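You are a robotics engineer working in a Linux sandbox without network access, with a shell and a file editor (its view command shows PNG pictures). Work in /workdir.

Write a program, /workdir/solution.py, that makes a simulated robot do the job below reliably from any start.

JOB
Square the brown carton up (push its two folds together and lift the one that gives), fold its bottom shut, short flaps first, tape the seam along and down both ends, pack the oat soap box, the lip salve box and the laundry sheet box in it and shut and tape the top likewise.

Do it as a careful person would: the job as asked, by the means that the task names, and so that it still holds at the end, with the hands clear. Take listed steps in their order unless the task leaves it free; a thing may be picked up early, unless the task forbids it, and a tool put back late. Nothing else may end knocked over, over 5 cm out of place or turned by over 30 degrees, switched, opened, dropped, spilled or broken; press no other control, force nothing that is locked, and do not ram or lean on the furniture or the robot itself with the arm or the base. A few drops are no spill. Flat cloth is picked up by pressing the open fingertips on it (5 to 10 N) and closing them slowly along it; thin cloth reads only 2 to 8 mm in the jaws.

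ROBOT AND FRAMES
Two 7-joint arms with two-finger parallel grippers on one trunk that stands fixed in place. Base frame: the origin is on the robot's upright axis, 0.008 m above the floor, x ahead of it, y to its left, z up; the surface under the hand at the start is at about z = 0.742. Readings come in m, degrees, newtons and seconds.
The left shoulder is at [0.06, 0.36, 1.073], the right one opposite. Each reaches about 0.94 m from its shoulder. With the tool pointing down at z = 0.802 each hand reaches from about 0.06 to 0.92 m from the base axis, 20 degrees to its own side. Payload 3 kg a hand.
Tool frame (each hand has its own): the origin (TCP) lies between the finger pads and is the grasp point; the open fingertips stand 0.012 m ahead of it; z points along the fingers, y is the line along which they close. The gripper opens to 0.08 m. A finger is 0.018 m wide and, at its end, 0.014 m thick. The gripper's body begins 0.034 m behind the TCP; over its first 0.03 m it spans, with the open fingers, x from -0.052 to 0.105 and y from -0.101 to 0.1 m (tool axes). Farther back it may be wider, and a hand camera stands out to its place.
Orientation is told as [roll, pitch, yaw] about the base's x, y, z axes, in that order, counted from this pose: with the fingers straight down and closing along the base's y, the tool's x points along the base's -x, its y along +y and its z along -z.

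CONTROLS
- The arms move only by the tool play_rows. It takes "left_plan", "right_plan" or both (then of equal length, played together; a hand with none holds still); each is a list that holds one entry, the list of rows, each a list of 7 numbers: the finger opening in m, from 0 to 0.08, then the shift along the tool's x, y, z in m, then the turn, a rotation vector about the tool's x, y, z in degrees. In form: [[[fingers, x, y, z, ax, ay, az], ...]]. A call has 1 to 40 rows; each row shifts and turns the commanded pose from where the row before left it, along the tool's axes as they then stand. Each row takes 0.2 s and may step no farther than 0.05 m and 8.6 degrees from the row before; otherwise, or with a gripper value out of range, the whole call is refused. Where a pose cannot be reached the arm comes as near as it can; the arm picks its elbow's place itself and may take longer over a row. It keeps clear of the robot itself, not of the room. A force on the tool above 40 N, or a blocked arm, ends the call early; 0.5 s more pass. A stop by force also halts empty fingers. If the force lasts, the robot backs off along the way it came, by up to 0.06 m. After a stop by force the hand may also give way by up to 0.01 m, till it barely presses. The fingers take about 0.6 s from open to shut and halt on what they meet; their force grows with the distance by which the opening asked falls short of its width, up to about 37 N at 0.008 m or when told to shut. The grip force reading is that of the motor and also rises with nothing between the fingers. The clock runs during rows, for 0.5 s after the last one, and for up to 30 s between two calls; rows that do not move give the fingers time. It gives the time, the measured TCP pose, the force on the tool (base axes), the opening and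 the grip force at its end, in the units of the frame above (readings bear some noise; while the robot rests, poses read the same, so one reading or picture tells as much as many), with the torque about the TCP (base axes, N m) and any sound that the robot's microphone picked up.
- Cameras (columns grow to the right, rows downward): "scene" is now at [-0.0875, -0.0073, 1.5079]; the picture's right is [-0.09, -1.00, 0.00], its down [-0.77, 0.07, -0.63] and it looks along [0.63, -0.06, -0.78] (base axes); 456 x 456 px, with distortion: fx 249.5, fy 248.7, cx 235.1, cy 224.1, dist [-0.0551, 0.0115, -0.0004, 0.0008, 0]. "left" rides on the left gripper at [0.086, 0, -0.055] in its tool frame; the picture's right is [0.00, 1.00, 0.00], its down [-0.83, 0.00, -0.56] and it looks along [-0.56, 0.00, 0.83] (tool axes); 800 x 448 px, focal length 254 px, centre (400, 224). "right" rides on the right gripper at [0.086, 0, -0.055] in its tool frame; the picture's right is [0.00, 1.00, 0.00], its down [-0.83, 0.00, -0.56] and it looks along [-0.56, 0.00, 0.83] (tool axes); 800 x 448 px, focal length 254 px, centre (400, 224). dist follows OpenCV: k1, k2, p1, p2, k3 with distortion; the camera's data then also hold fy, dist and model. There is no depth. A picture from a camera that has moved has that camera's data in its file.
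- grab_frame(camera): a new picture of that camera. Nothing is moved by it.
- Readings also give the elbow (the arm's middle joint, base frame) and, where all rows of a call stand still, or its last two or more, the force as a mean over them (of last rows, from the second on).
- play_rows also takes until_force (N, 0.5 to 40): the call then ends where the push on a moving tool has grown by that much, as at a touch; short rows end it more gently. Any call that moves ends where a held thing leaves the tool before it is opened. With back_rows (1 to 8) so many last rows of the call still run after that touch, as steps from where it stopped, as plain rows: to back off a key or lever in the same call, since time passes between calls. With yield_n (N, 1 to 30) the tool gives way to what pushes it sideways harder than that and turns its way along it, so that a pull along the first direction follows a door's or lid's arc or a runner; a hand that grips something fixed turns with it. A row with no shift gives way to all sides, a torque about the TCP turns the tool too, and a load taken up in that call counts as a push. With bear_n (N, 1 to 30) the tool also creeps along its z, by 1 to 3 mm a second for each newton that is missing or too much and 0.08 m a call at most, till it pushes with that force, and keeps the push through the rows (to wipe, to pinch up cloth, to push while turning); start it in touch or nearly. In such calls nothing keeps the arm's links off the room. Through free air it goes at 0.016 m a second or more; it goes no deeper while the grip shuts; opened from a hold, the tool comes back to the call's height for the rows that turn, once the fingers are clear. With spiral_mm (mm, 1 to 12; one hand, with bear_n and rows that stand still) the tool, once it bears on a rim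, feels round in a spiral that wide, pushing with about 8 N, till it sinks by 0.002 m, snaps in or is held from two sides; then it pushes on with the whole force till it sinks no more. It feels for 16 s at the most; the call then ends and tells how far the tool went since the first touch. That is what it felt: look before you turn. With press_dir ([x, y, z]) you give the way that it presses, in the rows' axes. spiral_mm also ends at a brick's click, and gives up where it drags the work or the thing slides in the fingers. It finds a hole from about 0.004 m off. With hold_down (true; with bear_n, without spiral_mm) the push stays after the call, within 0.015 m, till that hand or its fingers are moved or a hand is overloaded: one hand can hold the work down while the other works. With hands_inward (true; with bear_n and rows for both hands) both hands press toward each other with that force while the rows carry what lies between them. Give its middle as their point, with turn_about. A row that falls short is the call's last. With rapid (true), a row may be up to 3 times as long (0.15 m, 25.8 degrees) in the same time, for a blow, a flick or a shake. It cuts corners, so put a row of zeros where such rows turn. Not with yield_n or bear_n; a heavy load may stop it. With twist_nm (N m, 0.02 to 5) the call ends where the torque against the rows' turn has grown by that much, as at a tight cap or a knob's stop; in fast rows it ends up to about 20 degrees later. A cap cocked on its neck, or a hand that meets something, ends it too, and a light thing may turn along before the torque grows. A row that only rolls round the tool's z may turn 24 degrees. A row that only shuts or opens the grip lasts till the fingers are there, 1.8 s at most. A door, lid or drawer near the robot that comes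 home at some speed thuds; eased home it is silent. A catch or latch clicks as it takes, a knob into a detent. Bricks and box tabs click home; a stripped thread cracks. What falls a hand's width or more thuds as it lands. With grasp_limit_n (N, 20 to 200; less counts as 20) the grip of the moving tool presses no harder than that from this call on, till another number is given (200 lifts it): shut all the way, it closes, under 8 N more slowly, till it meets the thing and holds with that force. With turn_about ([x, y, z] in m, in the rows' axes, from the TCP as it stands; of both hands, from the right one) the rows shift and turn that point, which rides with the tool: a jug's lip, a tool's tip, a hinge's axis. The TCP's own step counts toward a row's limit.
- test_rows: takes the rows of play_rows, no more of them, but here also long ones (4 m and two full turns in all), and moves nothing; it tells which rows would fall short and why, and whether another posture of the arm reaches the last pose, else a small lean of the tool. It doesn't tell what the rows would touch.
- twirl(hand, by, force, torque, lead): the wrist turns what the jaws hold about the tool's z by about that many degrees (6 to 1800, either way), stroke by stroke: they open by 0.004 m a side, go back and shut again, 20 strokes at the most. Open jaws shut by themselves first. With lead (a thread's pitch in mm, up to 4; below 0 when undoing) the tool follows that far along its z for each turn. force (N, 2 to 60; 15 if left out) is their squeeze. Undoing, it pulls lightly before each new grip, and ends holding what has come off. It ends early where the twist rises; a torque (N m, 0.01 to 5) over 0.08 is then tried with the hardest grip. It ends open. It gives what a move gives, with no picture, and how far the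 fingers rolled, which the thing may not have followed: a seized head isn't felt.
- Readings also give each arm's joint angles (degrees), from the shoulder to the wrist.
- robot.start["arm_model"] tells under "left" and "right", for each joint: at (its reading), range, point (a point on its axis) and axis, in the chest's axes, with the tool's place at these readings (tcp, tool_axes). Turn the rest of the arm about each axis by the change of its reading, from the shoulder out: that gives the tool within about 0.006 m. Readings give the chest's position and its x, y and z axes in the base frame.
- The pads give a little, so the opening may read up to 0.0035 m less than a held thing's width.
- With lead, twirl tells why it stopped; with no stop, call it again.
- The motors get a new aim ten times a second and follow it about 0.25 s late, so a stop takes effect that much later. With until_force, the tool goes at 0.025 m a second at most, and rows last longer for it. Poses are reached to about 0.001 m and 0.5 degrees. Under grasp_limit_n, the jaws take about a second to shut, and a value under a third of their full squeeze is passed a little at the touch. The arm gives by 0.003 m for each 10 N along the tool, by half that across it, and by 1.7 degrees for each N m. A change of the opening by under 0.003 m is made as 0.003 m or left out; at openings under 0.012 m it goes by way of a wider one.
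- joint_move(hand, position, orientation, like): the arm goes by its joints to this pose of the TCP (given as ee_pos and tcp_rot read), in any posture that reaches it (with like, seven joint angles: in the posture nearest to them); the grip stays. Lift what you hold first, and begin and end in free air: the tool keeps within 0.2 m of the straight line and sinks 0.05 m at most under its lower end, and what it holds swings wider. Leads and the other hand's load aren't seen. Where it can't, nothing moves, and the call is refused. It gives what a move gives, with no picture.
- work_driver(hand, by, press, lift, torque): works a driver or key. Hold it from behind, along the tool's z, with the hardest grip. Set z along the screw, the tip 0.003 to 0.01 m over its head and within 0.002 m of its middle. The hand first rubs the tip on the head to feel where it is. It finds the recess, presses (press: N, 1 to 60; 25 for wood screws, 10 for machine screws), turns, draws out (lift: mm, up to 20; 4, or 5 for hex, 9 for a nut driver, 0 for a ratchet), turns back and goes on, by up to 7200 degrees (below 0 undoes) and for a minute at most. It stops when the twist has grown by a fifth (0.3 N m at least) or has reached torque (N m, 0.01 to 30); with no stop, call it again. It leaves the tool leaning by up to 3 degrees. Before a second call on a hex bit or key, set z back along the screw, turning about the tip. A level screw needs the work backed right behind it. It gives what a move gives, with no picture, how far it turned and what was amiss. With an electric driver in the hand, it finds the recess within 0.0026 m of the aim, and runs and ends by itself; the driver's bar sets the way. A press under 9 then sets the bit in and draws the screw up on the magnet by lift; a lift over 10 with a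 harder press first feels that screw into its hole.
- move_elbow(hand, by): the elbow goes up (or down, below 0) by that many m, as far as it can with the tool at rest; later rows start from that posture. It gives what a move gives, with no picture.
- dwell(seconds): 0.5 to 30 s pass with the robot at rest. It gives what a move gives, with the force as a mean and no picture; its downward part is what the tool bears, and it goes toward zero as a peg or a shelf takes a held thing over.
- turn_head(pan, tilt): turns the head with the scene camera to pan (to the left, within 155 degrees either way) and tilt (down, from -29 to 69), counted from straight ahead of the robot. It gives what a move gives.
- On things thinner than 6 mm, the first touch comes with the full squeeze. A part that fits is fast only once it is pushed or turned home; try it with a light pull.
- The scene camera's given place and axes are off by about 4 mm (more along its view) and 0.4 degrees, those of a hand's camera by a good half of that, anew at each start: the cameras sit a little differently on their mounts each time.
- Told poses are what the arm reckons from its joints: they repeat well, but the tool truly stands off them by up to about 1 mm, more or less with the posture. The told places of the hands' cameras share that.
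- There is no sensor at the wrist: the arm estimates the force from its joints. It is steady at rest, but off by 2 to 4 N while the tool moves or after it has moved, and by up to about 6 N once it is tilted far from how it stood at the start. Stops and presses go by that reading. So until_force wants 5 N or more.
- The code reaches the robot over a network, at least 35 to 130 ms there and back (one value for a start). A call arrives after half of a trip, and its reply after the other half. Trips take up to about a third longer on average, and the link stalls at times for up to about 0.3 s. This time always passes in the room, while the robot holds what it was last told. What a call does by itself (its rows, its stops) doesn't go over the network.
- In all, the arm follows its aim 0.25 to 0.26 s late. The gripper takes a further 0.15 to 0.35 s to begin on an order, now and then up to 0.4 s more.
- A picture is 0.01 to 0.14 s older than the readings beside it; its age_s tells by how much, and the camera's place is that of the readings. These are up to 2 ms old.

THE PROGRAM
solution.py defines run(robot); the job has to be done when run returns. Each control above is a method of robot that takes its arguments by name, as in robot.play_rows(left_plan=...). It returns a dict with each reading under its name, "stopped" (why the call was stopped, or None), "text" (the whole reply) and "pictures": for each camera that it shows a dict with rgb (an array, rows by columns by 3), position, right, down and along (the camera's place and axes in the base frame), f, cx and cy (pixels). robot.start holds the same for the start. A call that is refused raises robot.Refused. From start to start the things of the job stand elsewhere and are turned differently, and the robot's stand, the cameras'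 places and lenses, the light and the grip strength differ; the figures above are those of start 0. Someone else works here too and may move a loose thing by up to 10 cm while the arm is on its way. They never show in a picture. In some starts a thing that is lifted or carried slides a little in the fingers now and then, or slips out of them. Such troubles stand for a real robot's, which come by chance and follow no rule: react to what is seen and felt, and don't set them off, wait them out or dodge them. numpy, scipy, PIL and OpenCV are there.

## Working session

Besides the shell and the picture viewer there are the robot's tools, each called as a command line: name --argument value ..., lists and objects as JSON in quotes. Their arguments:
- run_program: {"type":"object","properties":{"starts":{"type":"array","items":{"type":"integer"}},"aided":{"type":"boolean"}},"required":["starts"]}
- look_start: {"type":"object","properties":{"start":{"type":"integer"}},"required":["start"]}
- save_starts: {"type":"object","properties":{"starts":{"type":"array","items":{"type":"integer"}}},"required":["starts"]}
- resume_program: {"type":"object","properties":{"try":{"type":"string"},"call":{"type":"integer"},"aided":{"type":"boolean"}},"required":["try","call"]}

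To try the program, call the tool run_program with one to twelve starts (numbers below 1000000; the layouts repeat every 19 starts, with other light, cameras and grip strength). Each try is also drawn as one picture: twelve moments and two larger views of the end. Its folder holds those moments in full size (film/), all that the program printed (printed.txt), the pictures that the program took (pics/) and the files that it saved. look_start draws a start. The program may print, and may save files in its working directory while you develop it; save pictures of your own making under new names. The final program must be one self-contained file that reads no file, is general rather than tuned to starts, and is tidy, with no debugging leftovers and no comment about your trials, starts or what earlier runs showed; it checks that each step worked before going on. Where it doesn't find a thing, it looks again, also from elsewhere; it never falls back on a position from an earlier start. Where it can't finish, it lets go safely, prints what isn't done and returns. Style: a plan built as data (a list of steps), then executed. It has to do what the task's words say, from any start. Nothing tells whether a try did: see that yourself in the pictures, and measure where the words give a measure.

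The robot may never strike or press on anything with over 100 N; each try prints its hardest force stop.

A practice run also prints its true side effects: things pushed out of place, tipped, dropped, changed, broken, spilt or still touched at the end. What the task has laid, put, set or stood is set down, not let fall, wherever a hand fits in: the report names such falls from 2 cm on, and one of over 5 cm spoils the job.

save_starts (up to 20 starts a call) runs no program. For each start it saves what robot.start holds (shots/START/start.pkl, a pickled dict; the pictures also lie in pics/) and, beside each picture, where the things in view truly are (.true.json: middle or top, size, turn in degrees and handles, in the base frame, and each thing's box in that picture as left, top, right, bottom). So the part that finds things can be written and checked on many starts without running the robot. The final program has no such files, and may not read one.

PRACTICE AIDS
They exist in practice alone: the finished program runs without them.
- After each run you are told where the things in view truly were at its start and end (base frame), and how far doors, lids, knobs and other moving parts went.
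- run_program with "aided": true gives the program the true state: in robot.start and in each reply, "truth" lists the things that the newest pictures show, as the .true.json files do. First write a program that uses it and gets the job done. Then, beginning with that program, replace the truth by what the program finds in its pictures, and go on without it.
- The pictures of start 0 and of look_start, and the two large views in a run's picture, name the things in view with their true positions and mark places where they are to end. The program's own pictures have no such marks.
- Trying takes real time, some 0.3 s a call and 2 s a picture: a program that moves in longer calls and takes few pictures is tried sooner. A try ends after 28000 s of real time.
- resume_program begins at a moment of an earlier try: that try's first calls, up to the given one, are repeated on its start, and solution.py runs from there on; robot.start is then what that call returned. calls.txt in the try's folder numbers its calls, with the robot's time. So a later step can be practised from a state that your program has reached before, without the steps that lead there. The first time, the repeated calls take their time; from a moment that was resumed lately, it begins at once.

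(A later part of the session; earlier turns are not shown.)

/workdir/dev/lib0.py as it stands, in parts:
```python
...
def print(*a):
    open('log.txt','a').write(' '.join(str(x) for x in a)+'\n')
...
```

```bash
cd /workdir && md5sum solution.py final_087.py && ls runs | tail -15 && ls runs/087_start1012 && ls runs/087_start1012/film && ls runs/087_start1012/pics | wc -l
```

```text
d83f6350e2d42424d66867718b46e788  solution.py
d83f6350e2d42424d66867718b46e788  final_087.py
086_start214
086_start215
086_start216
086_start217
086_start218
087_start1010
087_start1011
087_start1012
087_start1013
087_start1014
087_start1015
087_start1016
087_start1017
087_start1018
087_start1019
calls.txt
film
film.png
pics
printed.txt
solution.py
00_0s.png
01_33s.png
02_82s.png
03_124s.png
04_181s.png
05_285s.png
06_400s.png
07_636s.png
08_748s.png
09_875s.png
10_1083s.png
11_1212s.png
346
```

```bash
cd /workdir && for s in 1010 1011 1012 1013 1014 1015 1016 1017 1018 1019; do echo "== $s"; cat runs/087_start$s/printed.txt; done; cat mont.py
```

```text
== 1010
Could not pack the laundry sheet box: the laundry sheet box is not between the fingers
== 1011
== 1012
Could not find the table's edge, the tape gun and the boxes: the lip salve box is not to be seen
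Could not find the table's edge, the tape gun and the boxes: the lip salve box is not to be seen
Could not find the table's edge, the tape gun and the boxes: the lip salve box is not to be seen
Could not find the table's edge, the tape gun and the boxes: the lip salve box is not to be seen
Could not find the table's edge, the tape gun and the boxes: the lip salve box is not to be seen
Could not square the carton up: stopped in row 19 (right hand): the force on the tool passed its limit at 40 N (the readings are from after the stop); the commanded pose is now the measured one
Could not pack the lip salve box: the lip salve box is not to be seen
== 1013
Could not tape the top's seam along and down both ends: stopped in row 4 (right hand): the held thing left the tool; the commanded pose is now the measured one
Could not tape the top's seam along and down both ends: stopped in row 5 (right hand): the held thing left the tool; the commanded pose is now the measured one
Could not tape the top's seam along and down both ends: stopped in row 7 (right hand): the held thing left the tool; the commanded pose is now the measured one
== 1014
== 1015
== 1016
Could not pack the laundry sheet box: the laundry sheet box is not between the fingers
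== 1017
Could not pack the lip salve box: the lip salve box is not between the fingers
== 1018
== 1019
Could not tape the bottom's seam along and down both ends: stopped in row 26 (right hand): the held thing left the tool; the commanded pose is now the measured one
import os,sys,cv2,glob,numpy as np
# mont.py out cols scale files...
out,cols,sc=sys.argv[1],int(sys.argv[2]),float(sys.argv[3]); fs=sys.argv[4:]
ims=[]
for f in fs:
    i=cv2.imread(f)
    if ('left' in f or 'right' in f) and i.shape[1]==800: i=i[::-1,::-1].copy()
    if 'scene' in f and i.shape[1]==456 and 'FULL' not in os.environ: i=cv2.resize(i[90:258,120:420],None,fx=8/3,fy=8/3,interpolation=cv2.INTER_CUBIC)
    i=cv2.resize(i,None,fx=sc,fy=sc,interpolation=cv2.INTER_AREA if sc<1 else cv2.INTER_CUBIC)
    cv2.putText(i,f.split('/')[-1][:-4],(5,15),0,0.5,(0,255,255),1); ims.append(i)
H=max(i.shape[0] for i in ims);W=max(i.shape[1] for i in ims)
ims=[np.pad(i,((0,H-i.shape[0]),(0,W-i.shape[1]),(0,0))) for i in ims]
while len(ims)%cols: ims.append(ims[0]*0)
cv2.imwrite(out,np.vstack([np.hstack(ims[r:r+cols]) for r in range(0,len(ims),cols)]))
```

View /workdir/runs/087_start1012/film.png

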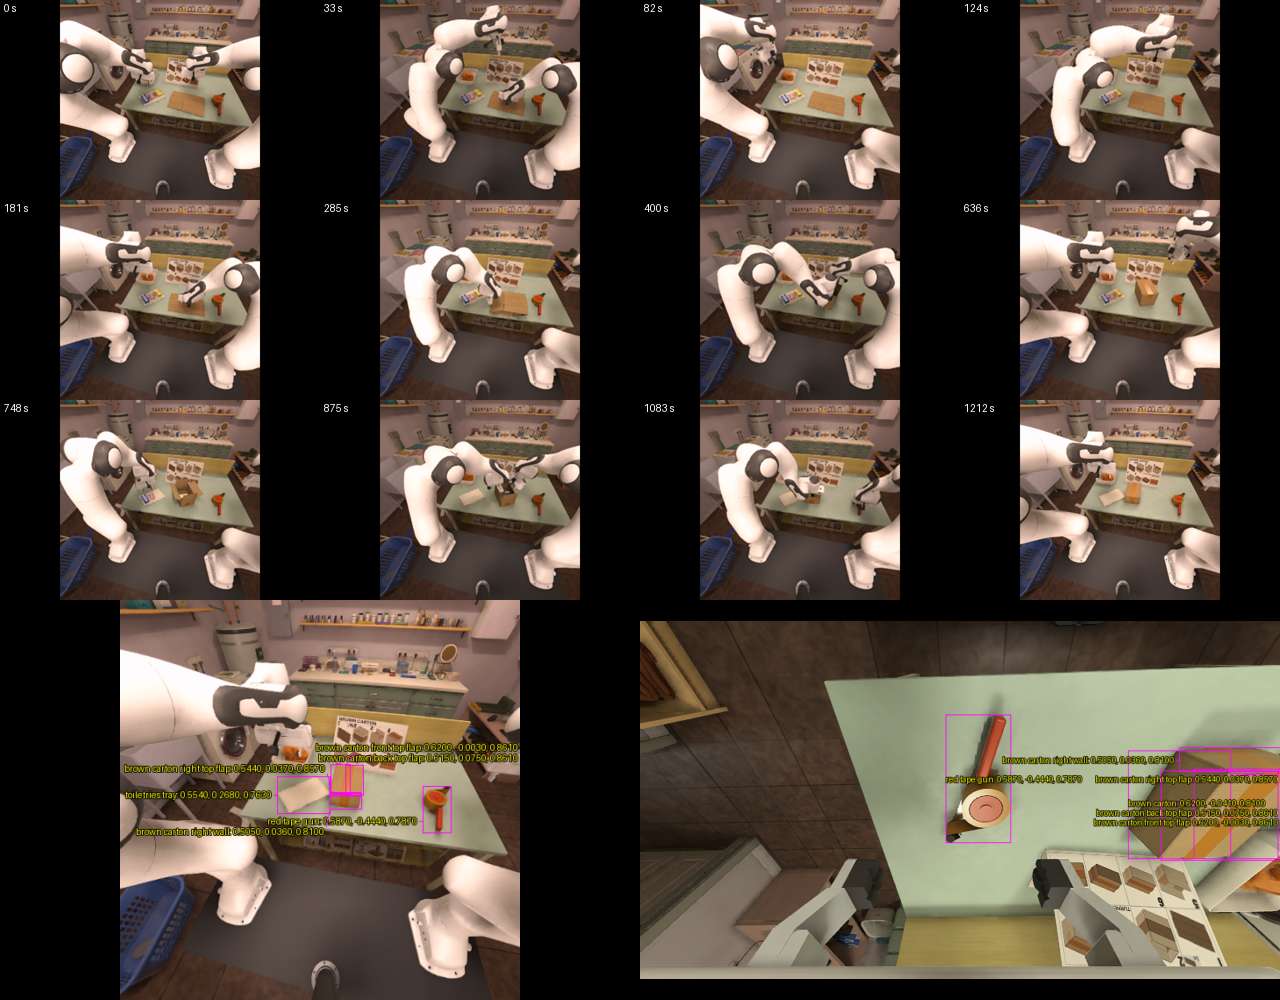

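```bash
cd /workdir && head -80 runs/087_start1012/calls.txt | cut -c1-200; ls runs/087_start1012/pics | grep png | head -70 | tr '\n' ' '; python3 -c "
import cv2;print(cv2.imread('runs/087_start1012/film.png').shape)"
```

```text
1 1.0 s play_rows
2 3.9 s joint_move
3 5.0 s joint_move
4 5.1 s grab_frame
5 5.2 s grab_frame
6 5.5 s grab_frame
7 5.6 s grab_frame
8 6.5 s joint_move
9 9.7 s joint_move
10 11.1 s play_rows
11 11.1 s grab_frame
12 11.2 s grab_frame
13 12.9 s play_rows
14 16.3 s play_rows
15 20.8 s joint_move
16 20.8 s grab_frame
17 21.6 s grab_frame
18 23.5 s joint_move
19 23.6 s grab_frame
20 26.3 s joint_move
21 26.4 s grab_frame
22 28.2 s joint_move
23 28.3 s grab_frame
24 31.6 s joint_move
25 31.7 s grab_frame
26 33.2 s joint_move
27 33.3 s grab_frame
28 35.8 s joint_move
29 35.8 s grab_frame
30 37.5 s joint_move
31 37.5 s grab_frame
32 38.5 s play_rows
33 39.7 s play_rows
34 41.4 s play_rows
35 44.5 s joint_move
36 45.5 s play_rows
37 48.4 s joint_move
38 53.1 s joint_move
39 53.2 s grab_frame
40 55.1 s joint_move
41 55.2 s grab_frame
42 58.0 s joint_move
43 58.1 s grab_frame
44 59.9 s joint_move
45 59.9 s grab_frame
46 63.3 s joint_move
47 63.4 s grab_frame
48 64.9 s joint_move
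49 65.0 s grab_frame
50 67.5 s joint_move
51 67.5 s grab_frame
52 69.2 s joint_move
53 69.2 s grab_frame
54 70.2 s play_rows
55 71.3 s play_rows
56 72.4 s joint_move
57 75.5 s joint_move
58 80.2 s joint_move
59 80.2 s grab_frame
60 82.1 s joint_move
61 82.2 s grab_frame
62 84.9 s joint_move
63 84.9 s grab_frame
64 86.7 s joint_move
65 86.8 s grab_frame
66 90.1 s joint_move
67 90.2 s grab_frame
68 91.7 s joint_move
69 91.8 s grab_frame
70 94.2 s joint_move
71 94.3 s grab_frame
72 96.0 s joint_move
73 96.0 s grab_frame
74 97.0 s play_rows
75 98.1 s play_rows
76 99.0 s joint_move
77 102.2 s joint_move
78 106.9 s joint_move
79 107.0 s grab_frame
80 108.9 s joint_move
000_left.png 000_right.png 000_scene.png 005_left.png 006_right.png 007_left.png 008_right.png 013_left.png 014_right.png 019_left.png 020_left.png 023_left.png 025_left.png 028_left.png 030_left.png 033_left.png 035_left.png 037_left.png 048_left.png 050_left.png 052_left.png 055_left.png 057_left.png 060_left.png 062_left.png 064_left.png 072_left.png 075_left.png 077_left.png 079_left.png 082_left.png 084_left.png 086_left.png 089_left.png 096_left.png 099_left.png 101_left.png 103_left.png 106_left.png 108_left.png 110_left.png 112_left.png 120_left.png 122_left.png 124_left.png 126_left.png 129_left.png 131_left.png 133_left.png 135_left.png 143_left.png 145_left.png 147_left.png 149_left.png 154_left.png 155_right.png 162_left.png 163_right.png 168_left.png 169_right.png 176_left.png 177_right.png 180_left.png 181_right.png 186_left.png 187_right.png 205_left.png 206_right.png 211_left.png 212_right.png (1000, 1280, 3)
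```

```bash
cd /workdir && python3 - <<'E'
import cv2,numpy as np,glob
ims=[]
for s in range(1010,1020):
    f=sorted(glob.glob(f'runs/087_start{s}/film/*.png'))[-1]
    i=cv2.imread(f); print(s,f,i.shape, sorted(glob.glob(f'runs/087_start{s}/pics/*.png'),key=lambda p:int(p.split('/')[-1].split('_')[0]))[-6:])
    c=cv2.resize(i[130:290,150:400],None,fx=2,fy=2,interpolation=cv2.INTER_CUBIC)
    cv2.putText(c,str(s),(5,15),0,0.5,(0,255,255),1); ims.append(c)
ims+= [ims[0]*0]*2
cv2.imwrite('m.png',np.vstack([np.hstack(ims[r:r+3]) for r in range(0,12,3)]))
E
```

```text
1010 runs/087_start1010/film/11_1029s.png (400, 640, 3) ['runs/087_start1010/pics/476_right.png', 'runs/087_start1010/pics/478_left.png', 'runs/087_start1010/pics/479_right.png', 'runs/087_start1010/pics/482_right.png', 'runs/087_start1010/pics/553_left.png', 'runs/087_start1010/pics/554_right.png']
1011 runs/087_start1011/film/11_840s.png (400, 640, 3) ['runs/087_start1011/pics/388_right.png', 'runs/087_start1011/pics/390_left.png', 'runs/087_start1011/pics/391_right.png', 'runs/087_start1011/pics/394_right.png', 'runs/087_start1011/pics/470_left.png', 'runs/087_start1011/pics/471_right.png']
1012 runs/087_start1012/film/11_1212s.png (400, 640, 3) ['runs/087_start1012/pics/637_right.png', 'runs/087_start1012/pics/639_left.png', 'runs/087_start1012/pics/640_right.png', 'runs/087_start1012/pics/643_right.png', 'runs/087_start1012/pics/720_left.png', 'runs/087_start1012/pics/721_right.png']
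1013 runs/087_start1013/film/11_1224s.png (400, 640, 3) ['runs/087_start1013/pics/611_right.png', 'runs/087_start1013/pics/613_left.png', 'runs/087_start1013/pics/614_right.png', 'runs/087_start1013/pics/617_right.png', 'runs/087_start1013/pics/692_left.png', 'runs/087_start1013/pics/693_right.png']
1014 runs/087_start1014/film/11_999s.png (400, 640, 3) ['runs/087_start1014/pics/474_right.png', 'runs/087_start1014/pics/476_left.png', 'runs/087_start1014/pics/477_right.png', 'runs/087_start1014/pics/480_right.png', 'runs/087_start1014/pics/553_left.png', 'runs/087_start1014/pics/554_right.png']
1015 runs/087_start1015/film/11_875s.png (400, 640, 3) ['runs/087_start1015/pics/394_right.png', 'runs/087_start1015/pics/396_left.png', 'runs/087_start1015/pics/398_right.png', 'runs/087_start1015/pics/401_right.png', 'runs/087_start1015/pics/474_left.png', 'runs/087_start1015/pics/475_right.png']
1016 runs/087_start1016/film/11_1058s.png (400, 640, 3) ['runs/087_start1016/pics/522_left.png', 'runs/087_start1016/pics/523_right.png', 'runs/087_start1016/pics/526_right.png', 'runs/087_start1016/pics/530_right.png', 'runs/087_start1016/pics/604_left.png', 'runs/087_start1016/pics/605_right.png']
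1017 runs/087_start1017/film/11_890s.png (400, 640, 3) ['runs/087_start1017/pics/420_right.png', 'runs/087_start1017/pics/423_left.png', 'runs/087_start1017/pics/424_right.png', 'runs/087_start1017/pics/427_right.png', 'runs/087_start1017/pics/500_left.png', 'runs/087_start1017/pics/501_right.png']
1018 runs/087_start1018/film/11_937s.png (400, 640, 3) ['runs/087_start1018/pics/448_right.png', 'runs/087_start1018/pics/450_left.png', 'runs/087_start1018/pics/451_right.png', 'runs/087_start1018/pics/454_right.png', 'runs/087_start1018/pics/531_left.png', 'runs/087_start1018/pics/532_right.png']
1019 runs/087_start1019/film/11_976s.png (400, 640, 3) ['runs/087_start1019/pics/467_right.png', 'runs/087_start1019/pics/469_left.png', 'runs/087_start1019/pics/470_right.png', 'runs/087_start1019/pics/474_right.png', 'runs/087_start1019/pics/550_left.png', 'runs/087_start1019/pics/551_right.png']
```

View /workdir/m.png

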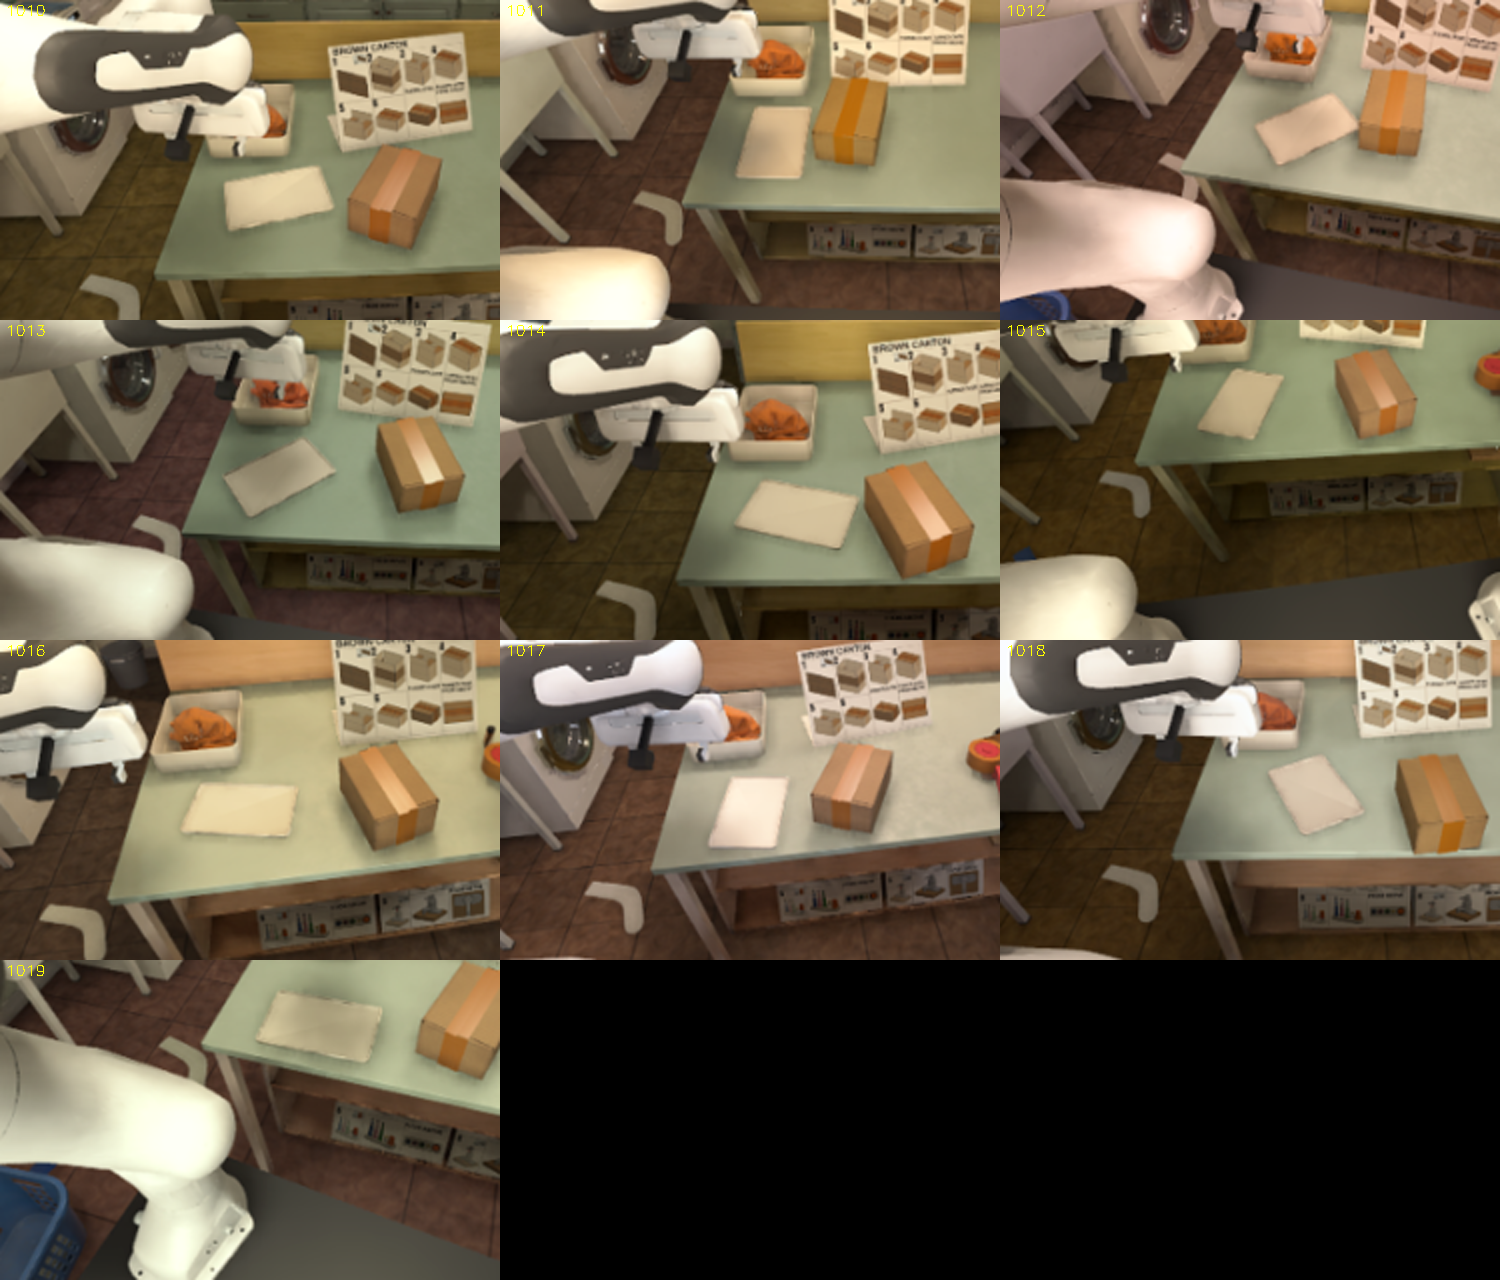

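```bash
cd /workdir && cat src/c_things.py && cat src/d_eyes.py
```

```text
# ---------------------------------------------------------------- the things of the job

CARD = 0.0036
HALF_LENGTH, HALF_WIDTH = 0.11, 0.0747  # the carton's inside
END = HALF_LENGTH + CARD
FLAP = 0.076
UNFOLDED, SPREAD, SHUT = (0, 0, 0, 0), (0, 0, -60, -60), (90, 90, 90, 90)
FLAT = 2.0  # the angle between the walls of the flat carton
FLAT_TOP = 2 * CARD + 2 * HALF_WIDTH * sin(FLAT)
LONG_HINGE, SHORT_HINGE = 0.051, 0.0465  # from the walls' middle
TRAY_SIZE, TRAY_FLOOR = (0.26, 0.17, 0.01), 0.004
HANDLE_WIDTH, REEL_WIDTH = 0.022, 0.051
GUN_RESTS = {0: (0, 0.029), 90: (6.6, 0.024), 180: (2, 0.028), 270: (21.5, 0.052)}  # by roll: pitch, height of the grip
ROLLER = np.array([-0.179, -0.033, 0.0])  # the tape gun's roller, in the axes of the hand that holds it
ROLLER_RADIUS, SIDE_PLATE = 0.012, 0.031  # from the roller's middle
PRYING = 9  # the roller is this many times as far out of its place as the gun pries the fingers apart
TAB = (0.01, 0.029, 0.0465)  # so far below the lid the roller presses the tape onto the end walls
PAD_LEAN = 14  # fingers that lean more than this meet the card with their slippery shells, not their pads


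class Colour(NamedTuple):
    """Hue, saturation and brightness, each as the four corners of a trapezoid."""
    hue: tuple
    saturation: tuple
    value: tuple = (0.05, 0.25, 1.0, 1.1)


BROWN = Colour((8, 20, 38, 50), (0.2, 0.5, 1.0, 1.1))
RED = Colour((-24, -12, 13, 20), (0.3, 0.5, 1.0, 1.1))
YELLOW = Colour((32, 42, 58, 68), (0.35, 0.7, 1.0, 1.1))
PINK = Colour((-55, -40, 2, 16), (0.15, 0.3, 0.52, 0.66))
BLUE = Colour((190, 205, 238, 255), (0.15, 0.42, 1.0, 1.1))
DARK = Colour((-181, -180, 180, 181), (-0.1, 0.0, 1.0, 1.1), (-0.1, 0.0, 0.12, 0.45))
GUN = "tape gun"
BOXES = {"oat soap box": ((0.088, 0.055, 0.032), YELLOW),
         "lip salve box": ((0.075, 0.050, 0.022), PINK),
         "laundry sheet box": ((0.105, 0.052, 0.030), BLUE)}


@dataclass(frozen=True)
class Thing:
    """Something on the table: the point under it and the azimuth of its `ahead` axis."""
    foot: np.ndarray
    heading: float

    @property
    def ahead(self):
        return level(self.heading)

    @property
    def right(self):
        return level(self.heading - 90)

    def point(self, right=0.0, ahead=0.0, up=0.0):
        return self.foot + right * self.right + ahead * self.ahead + up * UP

    def block(self, middle, size, twist=0):
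        axes = np.array([level(self.heading + twist - 90), level(self.heading + twist), UP])
        return [self.point(*middle), *(axes * np.array(size)[:, None] / 2)]

    def near(self, other):
        return norm((self.foot - other.foot)[:2]) < 0.006 and abs(wrap(self.heading - other.heading)) < 3

    def varied(self, change):
        """The thing moved by x, y, z and turned."""
        return replace(self, foot=self.foot + change[:3], heading=self.heading + change[3])


@dataclass(frozen=True)
class Box(Thing):
    size: tuple  # along `ahead`, along `right`, upward
    name: str = None

    @property
    def colour(self):
        return BOXES[self.name][1]

    def shape(self):
        length, width, height = self.size
        return np.array([self.block((0, 0, height / 2), (width, length, height))])

    def paint(self):
        """The parts that have its colour: a stripe on each side of the label."""
        length, width, height = self.size
        return np.array([self.block((side * width, 0, 0.85 * height), (0.3 * width, length, 0.3 * height))
                         for side in (-0.35, 0.35)])

    def headroom(self):
        """The space that a hand passes through to take it."""
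        return np.array([self.block((0, 0, 0.17), (0.21, 0.12, 0.28))])


@dataclass(frozen=True)
class Gun(Thing):
    """`foot` is under the place where it is gripped, `ahead` is toward the roller."""
    roll: int = 0  # about its handle, from lying on its side plate
    colour = RED

    def posed(self, *blocks):
        pitch, height = GUN_RESTS[self.roll]
        spin, middles = turn(self.right, pitch) @ turn(self.ahead, self.roll), np.eye(4, 1)
        return (np.array(blocks) - middles * self.foot) @ spin.T + middles * self.point(up=height)

    def shape(self):
        """Its handle, its reel of tape and, unless it lies on that, its side plate."""
        reel = [self.block((-0.026, 0.075, 0), (0.108, 0.029, 0.048), twist) for twist in range(0, 180, 30)]
        plate = [self.block((right, ahead, -0.0275), (width, length, 0.003), twist)
                 for right, ahead, width, length, twist in
                 ((-0.012, 0.056, 0.056, 0.12, 0), (0.006, 0.072, 0.034, 0.15, -5), (0.001, 0.131, 0.036, 0.085, -42))
                 if self.roll]
        return self.posed(self.block((0, -0.051, 0), (0.021, 0.128, 0.031 if self.roll % 180 else 0.026)),
                          *reel, *plate)

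    def hub(self):
        return self.shape()[1, 0]

    def paint(self):
        hub = [self.block((-0.026, 0.075, 0.025), (0.064, 0.027, 0.002), twist) for twist in range(0, 180, 45)]
        return self.shape()[:1] if self.roll else np.vstack([self.shape()[:1], self.posed(*hub)])

    def headroom(self):
        return np.array([self.block((0, 0, 0.18), (0.21, 0.07, 0.26)), self.block((0, -0.01, 0.19), (0.1, 0.2, 0.24))])

    def nose(self):
        return self.posed(self.block((0.01, 0.155, 0), (0.03, 0.09, 0.058), -45))


@dataclass(frozen=True)
class Carton(Thing):
    """Its long walls run along `right`. Lying, its bottom flaps point against `ahead`."""
    stance: str  # "lying" on a long wall, "inverted" or "upright"
    corner: float = 90.0  # angle between the walls
    flaps: tuple = UNFOLDED  # the upper ones, folded inward: left, right, near, far
    colour = BROWN

    @property
    def middle(self):
        """Height of the walls' middle when it stands."""
        return LONG_HINGE + (FLAP if self.stance == "inverted" else CARD / 2)

    @property
    def lid(self):
        """Height of the shut flaps' upper face."""
        return self.middle + LONG_HINGE + CARD / 2

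    def middle_point(self):
        if self.stance == "lying":
            return self.point(HALF_WIDTH * cos(self.corner), 0, CARD + HALF_WIDTH * sin(self.corner))
        return self.point(up=self.middle)

    def shape(self):
        """For each side its wall, its upper and its lower flap."""
        u, centre = self.right, self.middle_point()
        tube, across = (-self.ahead, UP) if self.stance == "lying" else (UP, self.ahead)
        short, end = u * cos(self.corner) + across * sin(self.corner), u * sin(self.corner) - across * cos(self.corner)
        sides = [(sign * HALF_LENGTH * u, sign * end, HALF_WIDTH * short, SHORT_HINGE) for sign in (-1, 1)]
        sides += [(sign * HALF_WIDTH * short, sign * across, HALF_LENGTH * u, LONG_HINGE) for sign in (-1, 1)]
        blocks = []
        for (offset, out, span, hinge), upper in zip(sides, self.flaps):
            wall = centre + offset + CARD / 2 * out
            blocks.append([wall, span, hinge * tube, CARD / 2 * out])
            for way, angle in ((tube, upper), (-tube, 90 if self.stance == "upright" else 0)):
                half = FLAP / 2 * (way * cos(angle) - out * sin(angle))
                blocks.append([wall + hinge * way + half, span, half, CARD / 2 * (out * cos(angle) + way * sin(angle))])
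        return np.array(blocks)

    paint = shape

    def bulk(self):
        """One block round it all."""
        axes = np.array([self.right, self.ahead, UP])
        corners = (CORNERS @ self.shape() - self.foot) @ axes.T
        low, high = corners.min((0, 1)), corners.max((0, 1))
        return np.array([self.block((low + high) / 2, high - low)])

    def varied(self, change):
        """Further entries of `change` are for the corner and the flaps."""
        return replace(super().varied(change), corner=self.corner + change[4], flaps=tuple(self.flaps + change[5:]))


# ---------------------------------------------------------------- poses of the hands at these things

def drag_pose(carton, depth):
    """The right hand's pads on the middle of the flat carton."""
    return tip_pose(carton.point(HALF_WIDTH, up=FLAT_TOP - depth), turn(UP, carton.heading) @ FINGERS_DOWN, 0.08, UP)


def stop_pose(carton, corner, press):
    """The left fingertips at the lying carton's left fold; as the wall rises, they climb it and lean away from it."""
    height = np.interp(corner, [40, 80], [0.0032, 0.058])
    wall = max(0.0, height - CARD - CARD * cos(corner)) * cos(corner) / sin(corner) - CARD * sin(corner)
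    axes = leaning(UP, -carton.right, max(8, corner - 50))
    return Pose(carton.point(-HALF_LENGTH + wall + press, up=height) - axes @ [-0.009, 0, 0.012], axes, 0.06)


def lift_pose(carton, corner, press):
    """The edges of the right fingertips in the crease of the right fold."""
    crease = carton.point(HALF_LENGTH, up=CARD) + turn(-carton.ahead, corner) @ (
        (2 * HALF_WIDTH - press) * carton.right - 0.001 * UP)
    axes = leaning(UP, -carton.right, -12)
    return Pose(crease - axes @ [0.009, 0, 0.012], axes, 0.05)


def fold_poses(carton, corner, press):
    return {"left": stop_pose(carton, corner, press), "right": lift_pose(carton, corner, press)}


def cradle_pose(carton, corner, press):
    """The right hand astride the raised fold: one finger beside it, the other bearing on the top by `press`."""
    lean, opening = 20, 0.055
    overlap = opening * sin(lean) - CARD - CARD * cos(corner)
    fold = carton.point(HALF_LENGTH + 2 * HALF_WIDTH * cos(corner) + CARD * sin(corner), 0,
                        2 * CARD + 2 * HALF_WIDTH * sin(corner))
    tip = (fold - overlap * min(sin(lean) / cos(lean), cos(corner) / sin(corner)) * carton.right
           - (opening * sin(lean) + press) * UP)
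    axes = turn(carton.ahead, lean) @ turn(UP, carton.heading) @ FINGERS_DOWN
    return Pose(tip + axes @ [0, opening / 2, -0.012], axes, opening)


def stand_up_path(carton, spot):
    """Left hand pinching the lying carton's upper bottom flap, then tipping it up onto `spot`."""
    u, v = carton.right, carton.ahead
    half_wall = HALF_WIDTH * (u * cos(carton.corner) + UP * sin(carton.corner))
    middle = carton.point(up=CARD) + half_wall
    grip = half_wall + CARD / 2 * UP - (LONG_HINGE + 0.058) * v - 0.04 * u
    slant = np.interp(carton.heading, [-20, 15], [0, 18])
    axes = tool_axes(v * cos(slant) + u * sin(slant), -u)
    path = [Pose(middle + grip, axes, 0.0)]
    for tip in sweep(0, 90, 10):
        spin = turn(UP, (spot.heading - carton.heading) * (tip / 90) ** 2) @ turn(-u, tip)
        place = middle + (spot.foot - middle) * [1, 1, 0] * sin(tip)
        rise = (middle - carton.foot)[2] * (cos(tip) - 1) + (LONG_HINGE + FLAP) * sin(tip) + 0.045
        path.append(Pose(place + rise * UP + spin @ grip, spin @ axes, 0.0))
    return path + [path[-1].moved(-0.044 * UP)]


def short_flap_poses(carton, angles, gap=0.0):
    """Each hand's inner finger on the outside of its short flap, the two folded by these angles."""
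    leans = np.interp(angles[0], [110, 140], [28, 12]), np.interp(angles[1], [30, 90], [-10, 0])
    poses = {}
    for hand, out, angle, lean, long_flap in zip(HANDS, (-carton.right, carton.right),
                                                 angles, leans, carton.flaps[:1:-1]):
        axes = tool_axes(-UP * cos(lean) - out * sin(lean), np.cross(out, UP))
        inward = UP * sin(lean) - out * cos(lean)
        along, normal = UP * cos(angle) - out * sin(angle), out * cos(angle) + UP * sin(angle)
        tip = (carton.point(up=carton.middle + SHORT_HINGE) + HALF_LENGTH * out
               + np.interp(angle, [0, 60], [0.062, 0.04]) * along
               + (CARD / 2 + gap + 0.007 * abs(inward @ normal)) * normal)
        aside = FLAP * sin(np.interp(long_flap, [-30, -12, 0], [0, 12, 0]))  # lest the camera land on that flap's edge
        poses[hand] = Pose(tip - 0.047 * inward + axes @ [aside, 0, -0.012], axes, 0.08)
    return poses


def long_flap_poses(carton, angle, face=1, beyond=0.0):
    """Both hands' fingertips on the outer (face 1) or inner (face -1) side of the long flaps."""
    poses = {}
    lean = np.interp(angle, [-60, 0], [35, 28]) if face > 0 else 18
    radius = beyond + (np.interp(angle, [-50, 0, 45, 90], [0.06, 0.055, 0.055, 0.045]) if face > 0 else 0.056)
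    for hand, out in (("left", carton.ahead), ("right", -carton.ahead)):
        along, normal = UP * cos(angle) - out * sin(angle), face * (out * cos(angle) + UP * sin(angle))
        hinge = carton.point(up=carton.middle + LONG_HINGE) + (HALF_WIDTH + CARD / 2) * out
        poses[hand] = tip_pose(hinge + radius * along + CARD / 2 * normal, leaning(UP, out, lean), 0.07, normal)
    return poses


def slide_poses(carton, press):
    """Fingertips on both long walls, to slide and turn the carton on the table."""
    return {hand: tip_pose(carton.point(up=carton.middle) + (HALF_WIDTH + CARD - press) * out,
                           leaning(UP, out, 38), 0.08, out)
            for hand, out in (("left", carton.ahead), ("right", -carton.ahead))}


def roll_poses(carton, height, press, roll):
    """Pads pressing on the long walls: the right hand rolls the carton, the left one is its pivot."""
    v = carton.ahead
    reach = HALF_WIDTH + CARD - press
    rolled = leaning(-v, turn(v, roll) @ -UP, -PAD_LEAN * cos(roll))
    return {"left": tip_pose(carton.point(0, reach, height - 0.007), leaning(v, UP, PAD_LEAN), 0.0, v),
            "right": tip_pose(carton.point(0, -reach, height), rolled, 0.08, -v)}


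def straddle_pose(carton, depth):
    """Left hand with a finger on each long flap, near the end where the tape comes last."""
    return tip_pose(carton.point(-0.07, up=carton.lid - depth), leaning(UP, carton.right, -25), 0.07, UP)


def steady_pose(carton, depth, lean):
    """Left hand on the far flap's outer part, out of the gun's way."""
    return tip_pose(carton.point(0, 0.058, carton.lid - depth), leaning(UP, carton.ahead, lean), 0.08, UP)


def gun_grip_pose(gun):
    """At its handle; where it stands on an edge, at the top of its reel."""
    handle = gun.point(0, -0.028 * (gun.roll == 180), GUN_RESTS[gun.roll][1])
    return Pose(gun.hub() + 0.04 * UP if gun.roll % 180 else handle, turn(UP, gun.heading) @ FINGERS_DOWN, 0.0)


def gun_turn_pose(gun):
    """Holds a fallen gun so that, set down and let go, it comes to rest a quarter turn nearer to its side plate."""
    spot, pitch, roll = {90: ((-0.055, 0.075), 0, -52), 180: ((-0.05, 0.04), -21, 80),
                         270: ((0, 0.075), 0, 52)}[gun.roll]
    return Pose(gun.point(*spot, 0.135), turn(gun.right, pitch) @ turn(gun.ahead, roll) @ gun_grip_pose(gun).axes, 0.0)


def roller_pose(carton, along, height, pitch):
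    """Right hand with the gun's roller in the seam's plane, `height` over the lid, the handle raised by `pitch`."""
    axes = tool_axes(carton.ahead, UP * sin(pitch) - carton.right * cos(pitch))
    return Pose(carton.point(along, up=carton.lid + height) - axes @ ROLLER, axes, 0.0)
< truncated lines 309-416 >
... low, high = pixels.min((0, 1)), pixels.max((0, 1))
        band = int(np.clip(0.06 * norm(high - low), 2, 10))
        left, top = np.maximum(low.astype(int) - band, 0)
        right, bottom = np.maximum(high.astype(int) + band + 2, 0)
        window = np.s_[2 * top:2 * bottom:2, 2 * left:2 * right:2]
        clear, match = self.clear[window], self.match(colour)[window]
        if not clear.size or self.depth(shape[:, 0]).max() < 0.03:
            return np.zeros((2, 2))
        masks = [mask & clear > 0 for mask in silhouette(pixels - (left, top), clear.shape, band)]
        return np.array([(match[mask].sum(), mask.sum()) for mask in masks])

    def edges(self, shape):
        """The points of the blocks' outlines that are in view: index, weights, pixel, and a step across the edge."""
        spacing = min(0.012, norm(shape[:, 1:]).max() / 6)
        index, weights, axis = edge_points(shape, spacing)
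        points, along = points_of(shape, index, weights), shape[index, axis]
        facing = np.sign(np.einsum("nkd,nd->nk", shape[index, 1:], self.place - points) * weights[:, 1:])
        facing[np.arange(len(axis)), axis - 1] = 0
        keep = (facing.sum(1) == 0) & (norm(along) > spacing / 3)
        index, weights, points, along = index[keep], weights[keep], points[keep], unit(along[keep])
        (ends, half), (eye, _) = within(shape, points), within(shape, self.place[None])
        limits = np.array([(sign * (half + 0.001) - eye) / (ends - eye + 1e-12) for sign in (-1, 1)])
        enter, leave = limits.min(0).max(-1), limits.max(0).min(-1)
        hidden = (enter < np.minimum(leave, 1)) & (leave > 0) & (np.arange(len(shape))[:, None] != index)
        pixels = self.project(points)
        normals = unit(self.project(points + 0.001 * along) - pixels)[:, ::-1] * [1, -1]
        normals *= np.maximum(1, GRAIN * self.focal / np.maximum(self.depth(points), 0.03))[:, None]
        keep = ~hidden.any(0) & self.shows(points[None])[0]
        return index[keep], weights[keep], pixels[keep], normals[keep]

    def steps(self, pixels, normals, reach):
        """Strength of the picture's edges at whole steps along each normal, out to `reach` either way."""
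        if not len(pixels):
            return np.zeros((0, 2 * reach + 1))
        line = pixels[:, None] + np.arange(-reach - 1, reach + 2)[:, None] * normals[:, None]
        aside = normals[:, None, ::-1] * [1, -1]
        tones = sum(self.sample(self.tones, line + offset * aside) for offset in (-2, 0, 2)) / 3
        return norm(tones[:, 2:] - tones[:, :-2])


def contrast(views, thing):
    """How much more of its colour lies within the thing's silhouette than round it."""
    paint = thing.paint()
    (inside, area), (around, band) = sum(view.tally(paint, thing.colour) for view in views)
    return inside / (area + 5) - around / (band + 1)


def climb(views, thing, steps):
    """Shifts the thing by ever smaller steps to where its silhouette fits best."""
    best = contrast(views, thing)
    for scale in (1, 0.4, 0.15):
        moves = [sign * scale * move for move in np.diag(steps) if move.any() for sign in (-1, 1)]
        for _ in range(8):
            before = best
            for move in moves:
                other = thing.varied(move)
                score = contrast(views, other)
                if score > best:
                    thing, best = other, score
            if best < before + 0.002:
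                break
    return thing


def edge_support(views, thing):
    """For each point of the outline that is in view, how clearly the pictures show an edge there."""
    shape = thing.shape()
    steps = np.vstack([view.steps(*view.edges(shape)[2:], 4) for view in views])
    peak = steps[:, 3:6].max(1)
    return np.clip(peak / 0.15, 0, 1) * (peak / (steps.max(1) + 1e-6)) ** 2


def refine(views, thing, spread, reaches=(7, 5, 3, 3)):
    """Fits the outline to the pictures' edges; `spread` tells how unsure each figure of the thing is."""
    freedoms = np.array([move for move in np.diag(spread) if move.any()])
    first, change = thing, np.zeros(len(freedoms))
    for reach in reaches:
        shape, nudged = thing.shape(), [thing.varied(0.01 * move).shape() for move in freedoms]
        offsets = np.arange(-reach, reach + 1)
        slopes, misses, trusts = [], [], []
        for view in views:
            index, weights, pixels, normals = view.edges(shape)
            steps = view.steps(pixels, normals, reach + 1)
            crests = (steps[:, 1:-1] >= steps[:, :-2]) & (steps[:, 1:-1] > steps[:, 2:])
            best = np.argmax(steps[:, 1:-1] * crests * np.exp(-(offsets / reach) ** 2), 1)
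            rows = np.arange(len(best))
            before, peak, after = (steps[rows, best + k] for k in range(3))
            misses.append(offsets[best] + np.clip((after - before) / (4 * peak - 2 * (after + before) + 1e-6), -1, 1))
            trusts.append(np.clip(peak / 0.3, 0, 1) ** 2 * crests[rows, best])
            slopes.append([100 * ((view.project(points_of(other, index, weights)) - pixels) * normals).sum(1)
                           / norm(normals) ** 2 for other in nudged])
        slope, trust = np.hstack(slopes), np.hstack(trusts)
        miss = np.hstack(misses) + change @ slope
        for _ in range(5):
            weighted = slope * trust / (1 + (3 * (miss - change @ slope) / reach) ** 2)
            change = np.linalg.solve(weighted @ slope.T + 4 * np.eye(len(change)), weighted @ miss)
        thing = first.varied(change @ freedoms)
    return thing


def likeness(views, thing):
    """Colour and outline taken together, from 0 to 2."""
    support = edge_support(views, thing)
    return contrast(views, thing) + support.sum() / (len(support) + 2)


def quality(views, thing):
    """Above 1 where the pictures bear the thing out."""
    support = edge_support(views, thing)
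    return min(contrast(views, thing) / 0.28, support.sum() / (len(support) + 2) / 0.66)


def best_fit(views, fits):
    """The fit that accounts for most of what the pictures show."""
    return max(filter(None, fits), default=None,
               key=lambda thing: contrast(views, thing) * (edge_support(views, thing) - 0.55).sum())


def search(views, guesses, fit):
    """Fits the likeliest guesses; gives the best fit, or None where even that is poor."""
    likeliest = sorted(guesses, key=lambda guess: -contrast(views, guess))[:4]
    return best_fit(views, [thing for thing in map(fit, likeliest) if thing and quality(views, thing) > 1])


def scatter(views, thing, patch, reach, turns):
    """Guesses within reach: where, on a map of the thing's colour, its `patch` fits at one of these turns."""
    cell, corners = 0.004, CORNERS @ patch - thing.foot
    ticks = np.arange(-reach, reach, cell)
    feet = thing.foot + np.stack(np.meshgrid(ticks, ticks, [0]), -1)[:, :, 0]
    grid = feet + corners[..., 2].mean() * UP
    seen = [view.shows(grid) for view in views]
    colours = sum(view.sample(view.match(thing.colour), view.project(grid)) * shown for view, shown in zip(views, seen))
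    colours = (colours / np.maximum(sum(seen), 1)).astype(np.float32)
    half, fits = int(norm(corners).max() / cell) + 5, []
    for angle in turns:
        inside, around = silhouette((corners @ turn(UP, angle).T)[..., :2] / cell + half, (2 * half + 1,) * 2, 3)
        fits.append(cv2.filter2D(colours, -1, inside / inside.sum() - around / around.sum()))
    fit, angles = np.max(fits, 0), np.array(turns)[np.argmax(fits, 0)]
    peaks = (fit == ndimage.maximum_filter(fit, 5)) & (fit > 0.05)
    return [replace(thing, foot=feet[peaks][i], heading=thing.heading + angles[peaks][i])
            for i in np.argsort(-fit[peaks])[:12]]


def find_carton(views, carton, reach, height=0.0):
    """Looks within `reach` of the given carton; `height` tells how unsure the table's height is."""
    corner = 2 if carton.stance != "lying" else 15 * (carton.corner > FLAT)
    in_view = (2, 3) if max(carton.flaps[2:]) > 20 else (2, 3, 0, 1)  # folded, the long flaps hide the short ones
    loose = [i for i in in_view if carton.flaps[i] not in (0, 90)]

    def fit(guess):
        starts = guess, climb(views, guess, [0.015, 0.015, 0, 6, 7 * (corner > 5), 0, 0, 0, 0])
        guess = max((refine(views, start, [0.01, 0.01, height, 4, corner, 0, 0, 0, 0]) for start in starts),
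                    key=partial(likeness, views))
        for i in loose + loose[:-1]:
            tries = [guess.varied(np.eye(9)[5 + i] * (angle - guess.flaps[i]))
                     for angle in (sweep(-25, 99, 2) if i < 2 else sweep(-91, 89, 2))]
            guess = max(tries, key=lambda other: (edge_support(views, other) - 0.65).sum()
                        + 200 * contrast(views, other) - 0.15 * min(20, abs(other.flaps[i] - carton.flaps[i])))
        return refine(views, guess, [0.005, 0.005, height, 2, corner, *(4 * (i in loose) for i in range(4))], (4, 3))

    return (search(views, [carton], fit)
            or search(views, scatter(views, carton, carton.bulk(), reach, range(-84, 90, 12)), fit))


def still_there(views, carton):
    seen = refine(views, carton, [0.004, 0.004, 0, 1.5, 2 * (carton.corner > FLAT),
                                  *(3 * (flap not in (0, 90)) for flap in carton.flaps)])
    return seen.near(carton) and quality(views, seen) > 1.05


def find_gun(views, gun, reach):
    def fit(guess):
        gun = refine(views, climb(views, guess, [0.008, 0.008, 0, 5]), [0.01, 0.01, 0, 4])
        whole = any(view.shows(gun.shape()[None, :2, 0]).all() for view in views)
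        return gun if whole and edge_support(views, gun).mean() > 0.72 and likeness(views, gun) > 1.4 else None

    guesses = [scatter(views, form, form.paint(), reach, range(first, first + 180, 8))
               for form in (replace(gun, roll=roll) for roll in GUN_RESTS) for first in (-90, 90)]
    return max(filter(None, (search(views, some, fit) for some in ([gun], *guesses))),
               key=partial(likeness, views), default=None)


def find_box(views, box, reach):
    """Also as it may lie after a fall: on another box, on its side or on its end."""
    def fit(guess):
        return refine(views, climb(views, guess, [0.006, 0.006, 0, 8]), [0.01, 0.01, 0, 5], (4, 3, 3))

    thin, wide, long = BOXES[box.name][0][::-1]
    sizes = [(long, wide, thin + under) for under in (0, 0.022, 0.031)] + [(long, thin, wide), (wide, thin, long)]
    flat, *fallen = (search(views, [form, *scatter(views, form, form.paint(), reach, range(-90, 90, 10))], fit)
                     for form in (replace(box, size=size) for size in sizes))
    fallen = [form for form in fallen if form and edge_support(views, form).mean() > 0.8]
    return max(filter(None, (flat, *fallen)), key=lambda form: likeness(views, form) + 0.1 * (form is flat),
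               default=None)


def shows_inside(views, box, carton):
    """Goes by the colour alone, since the walls hide a part of the box."""
    box = replace(box, foot=carton.point(up=0.02))
    return any(norm(guess.foot - box.foot) < 0.08 and contrast(views, guess) > 0.12
               for guess in scatter(views, box, box.paint(), 0.1, range(-90, 90, 15)))


def taped_share(views, carton):
    """On how much of the seam, to both sides of it, the colour is richer than the card's."""
    points = np.array([[carton.point(along, across, carton.lid) for along in np.linspace(-0.104, 0.104, 12)]
                       for across in (-0.05, 0.05, -0.008, 0.008)])
    rich = np.array([view.sample(view.tones, view.project(points))[..., 2] * view.shows(points).all(0)
                     for view in views])
    return ((rich[:, 2:] - rich[:, :2]).max(0) > 0.45).all(0).mean()


def find_table_edge(views, carton):
    """The near edge of the table under the flat carton, with `ahead` pointing onto the table."""
    middle = carton.point(HALF_WIDTH)
    beside = np.array([[middle + 0.2 * side * carton.right + ahead * carton.ahead
                        for side in (-1, 1) for ahead in np.linspace(-0.15, 0.15, 30)]])
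    alike = []
    for view in views:
        pixels = view.project(beside)
        tones = view.sample(view.tones, pixels)[view.sample(view.clear, pixels) > 0]
        alike.append(np.exp(-(norm(view.tones - np.median(tones, 0)) / 0.5) ** 2) if len(tones) else 0 * view.clear)
    offsets, edges = np.arange(-0.45, -0.05, 0.004), []
    for heading in range(-30, 31):
        grid = (middle + offsets[:, None, None] * level(heading)
                + np.linspace(-0.4, 0.4, 41)[:, None] * level(heading + 90))
        rise, count = 0, 20
        for view, like in zip(views, alike):
            like, clear = (view.sample(image, view.project(grid)) for image in (like, view.clear))
            both = clear[4:] & clear[:-4]
            rise, count = rise + ((like[4:] - like[:-4]) * both).sum(1), count + both.sum(1)
        best = np.argmax(rise / count)
        edges.append(((rise / count)[best], Thing(middle + offsets[best + 2] * level(heading), heading)))
    strength, edge = max(edges, key=lambda found: found[0])
    return edge if strength > 0.15 else None


class Eyes:
    """Takes the hands' pictures, and corrects them for what it has learnt of each camera."""

    def __init__(self, arms):
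        self.arms = arms
        self.offsets = {hand: [] for hand in HANDS}
        self.gains = {hand: np.ones(3) for hand in HANDS}

    def views(self, *hands, loads=()):
        hiding = np.vstack([hand_shape(self.arms.pose(hand)) for hand in HANDS] + [load.shape() for load in loads])
        views = []
        for hand in hands:
            picture = self.arms.robot.grab_frame(camera=hand)["pictures"][hand]
            views.append(View(picture, hiding, self.gains[hand]))
            views[-1].place -= self.offset(hand, picture)
        return views

    def balance(self, views, carton):
        """Learns the cameras' colour casts from the flat carton; half of its tint is put down to the card itself."""
        ticks = np.linspace(-0.1, 0.1, 12)
        points = np.array([[carton.point(HALF_WIDTH + right, ahead, FLAT_TOP) for right in ticks for ahead in ticks]])
        for hand, view in views.items():
            colours = view.sample(view.rgb, view.project(points))[view.shows(points)]
            if len(colours):
                gains = np.sqrt(CARD_TINT / np.median(colours, 0))
                self.gains[hand] = gains / gains.mean()

    def offset(self, hand, picture):
        """How far the camera sits off its told place, by the fingertips in its pictures."""
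        pose, offsets = self.arms.pose(hand), self.offsets[hand]
        if pose.opening > 0.075 and len(offsets) < 5:
            views = [View(picture, np.zeros((0, 4, 3)))]
            pads = refine(views, climb(views, Pads(pose), [0.003] * 3), [0.003] * 3)
            if edge_support(views, pads).mean() > 0.86:
                offsets.append((pads.hand.place - pose.place) @ pose.axes)
        return pose.axes @ np.median(offsets, 0) if offsets else 0.0
```

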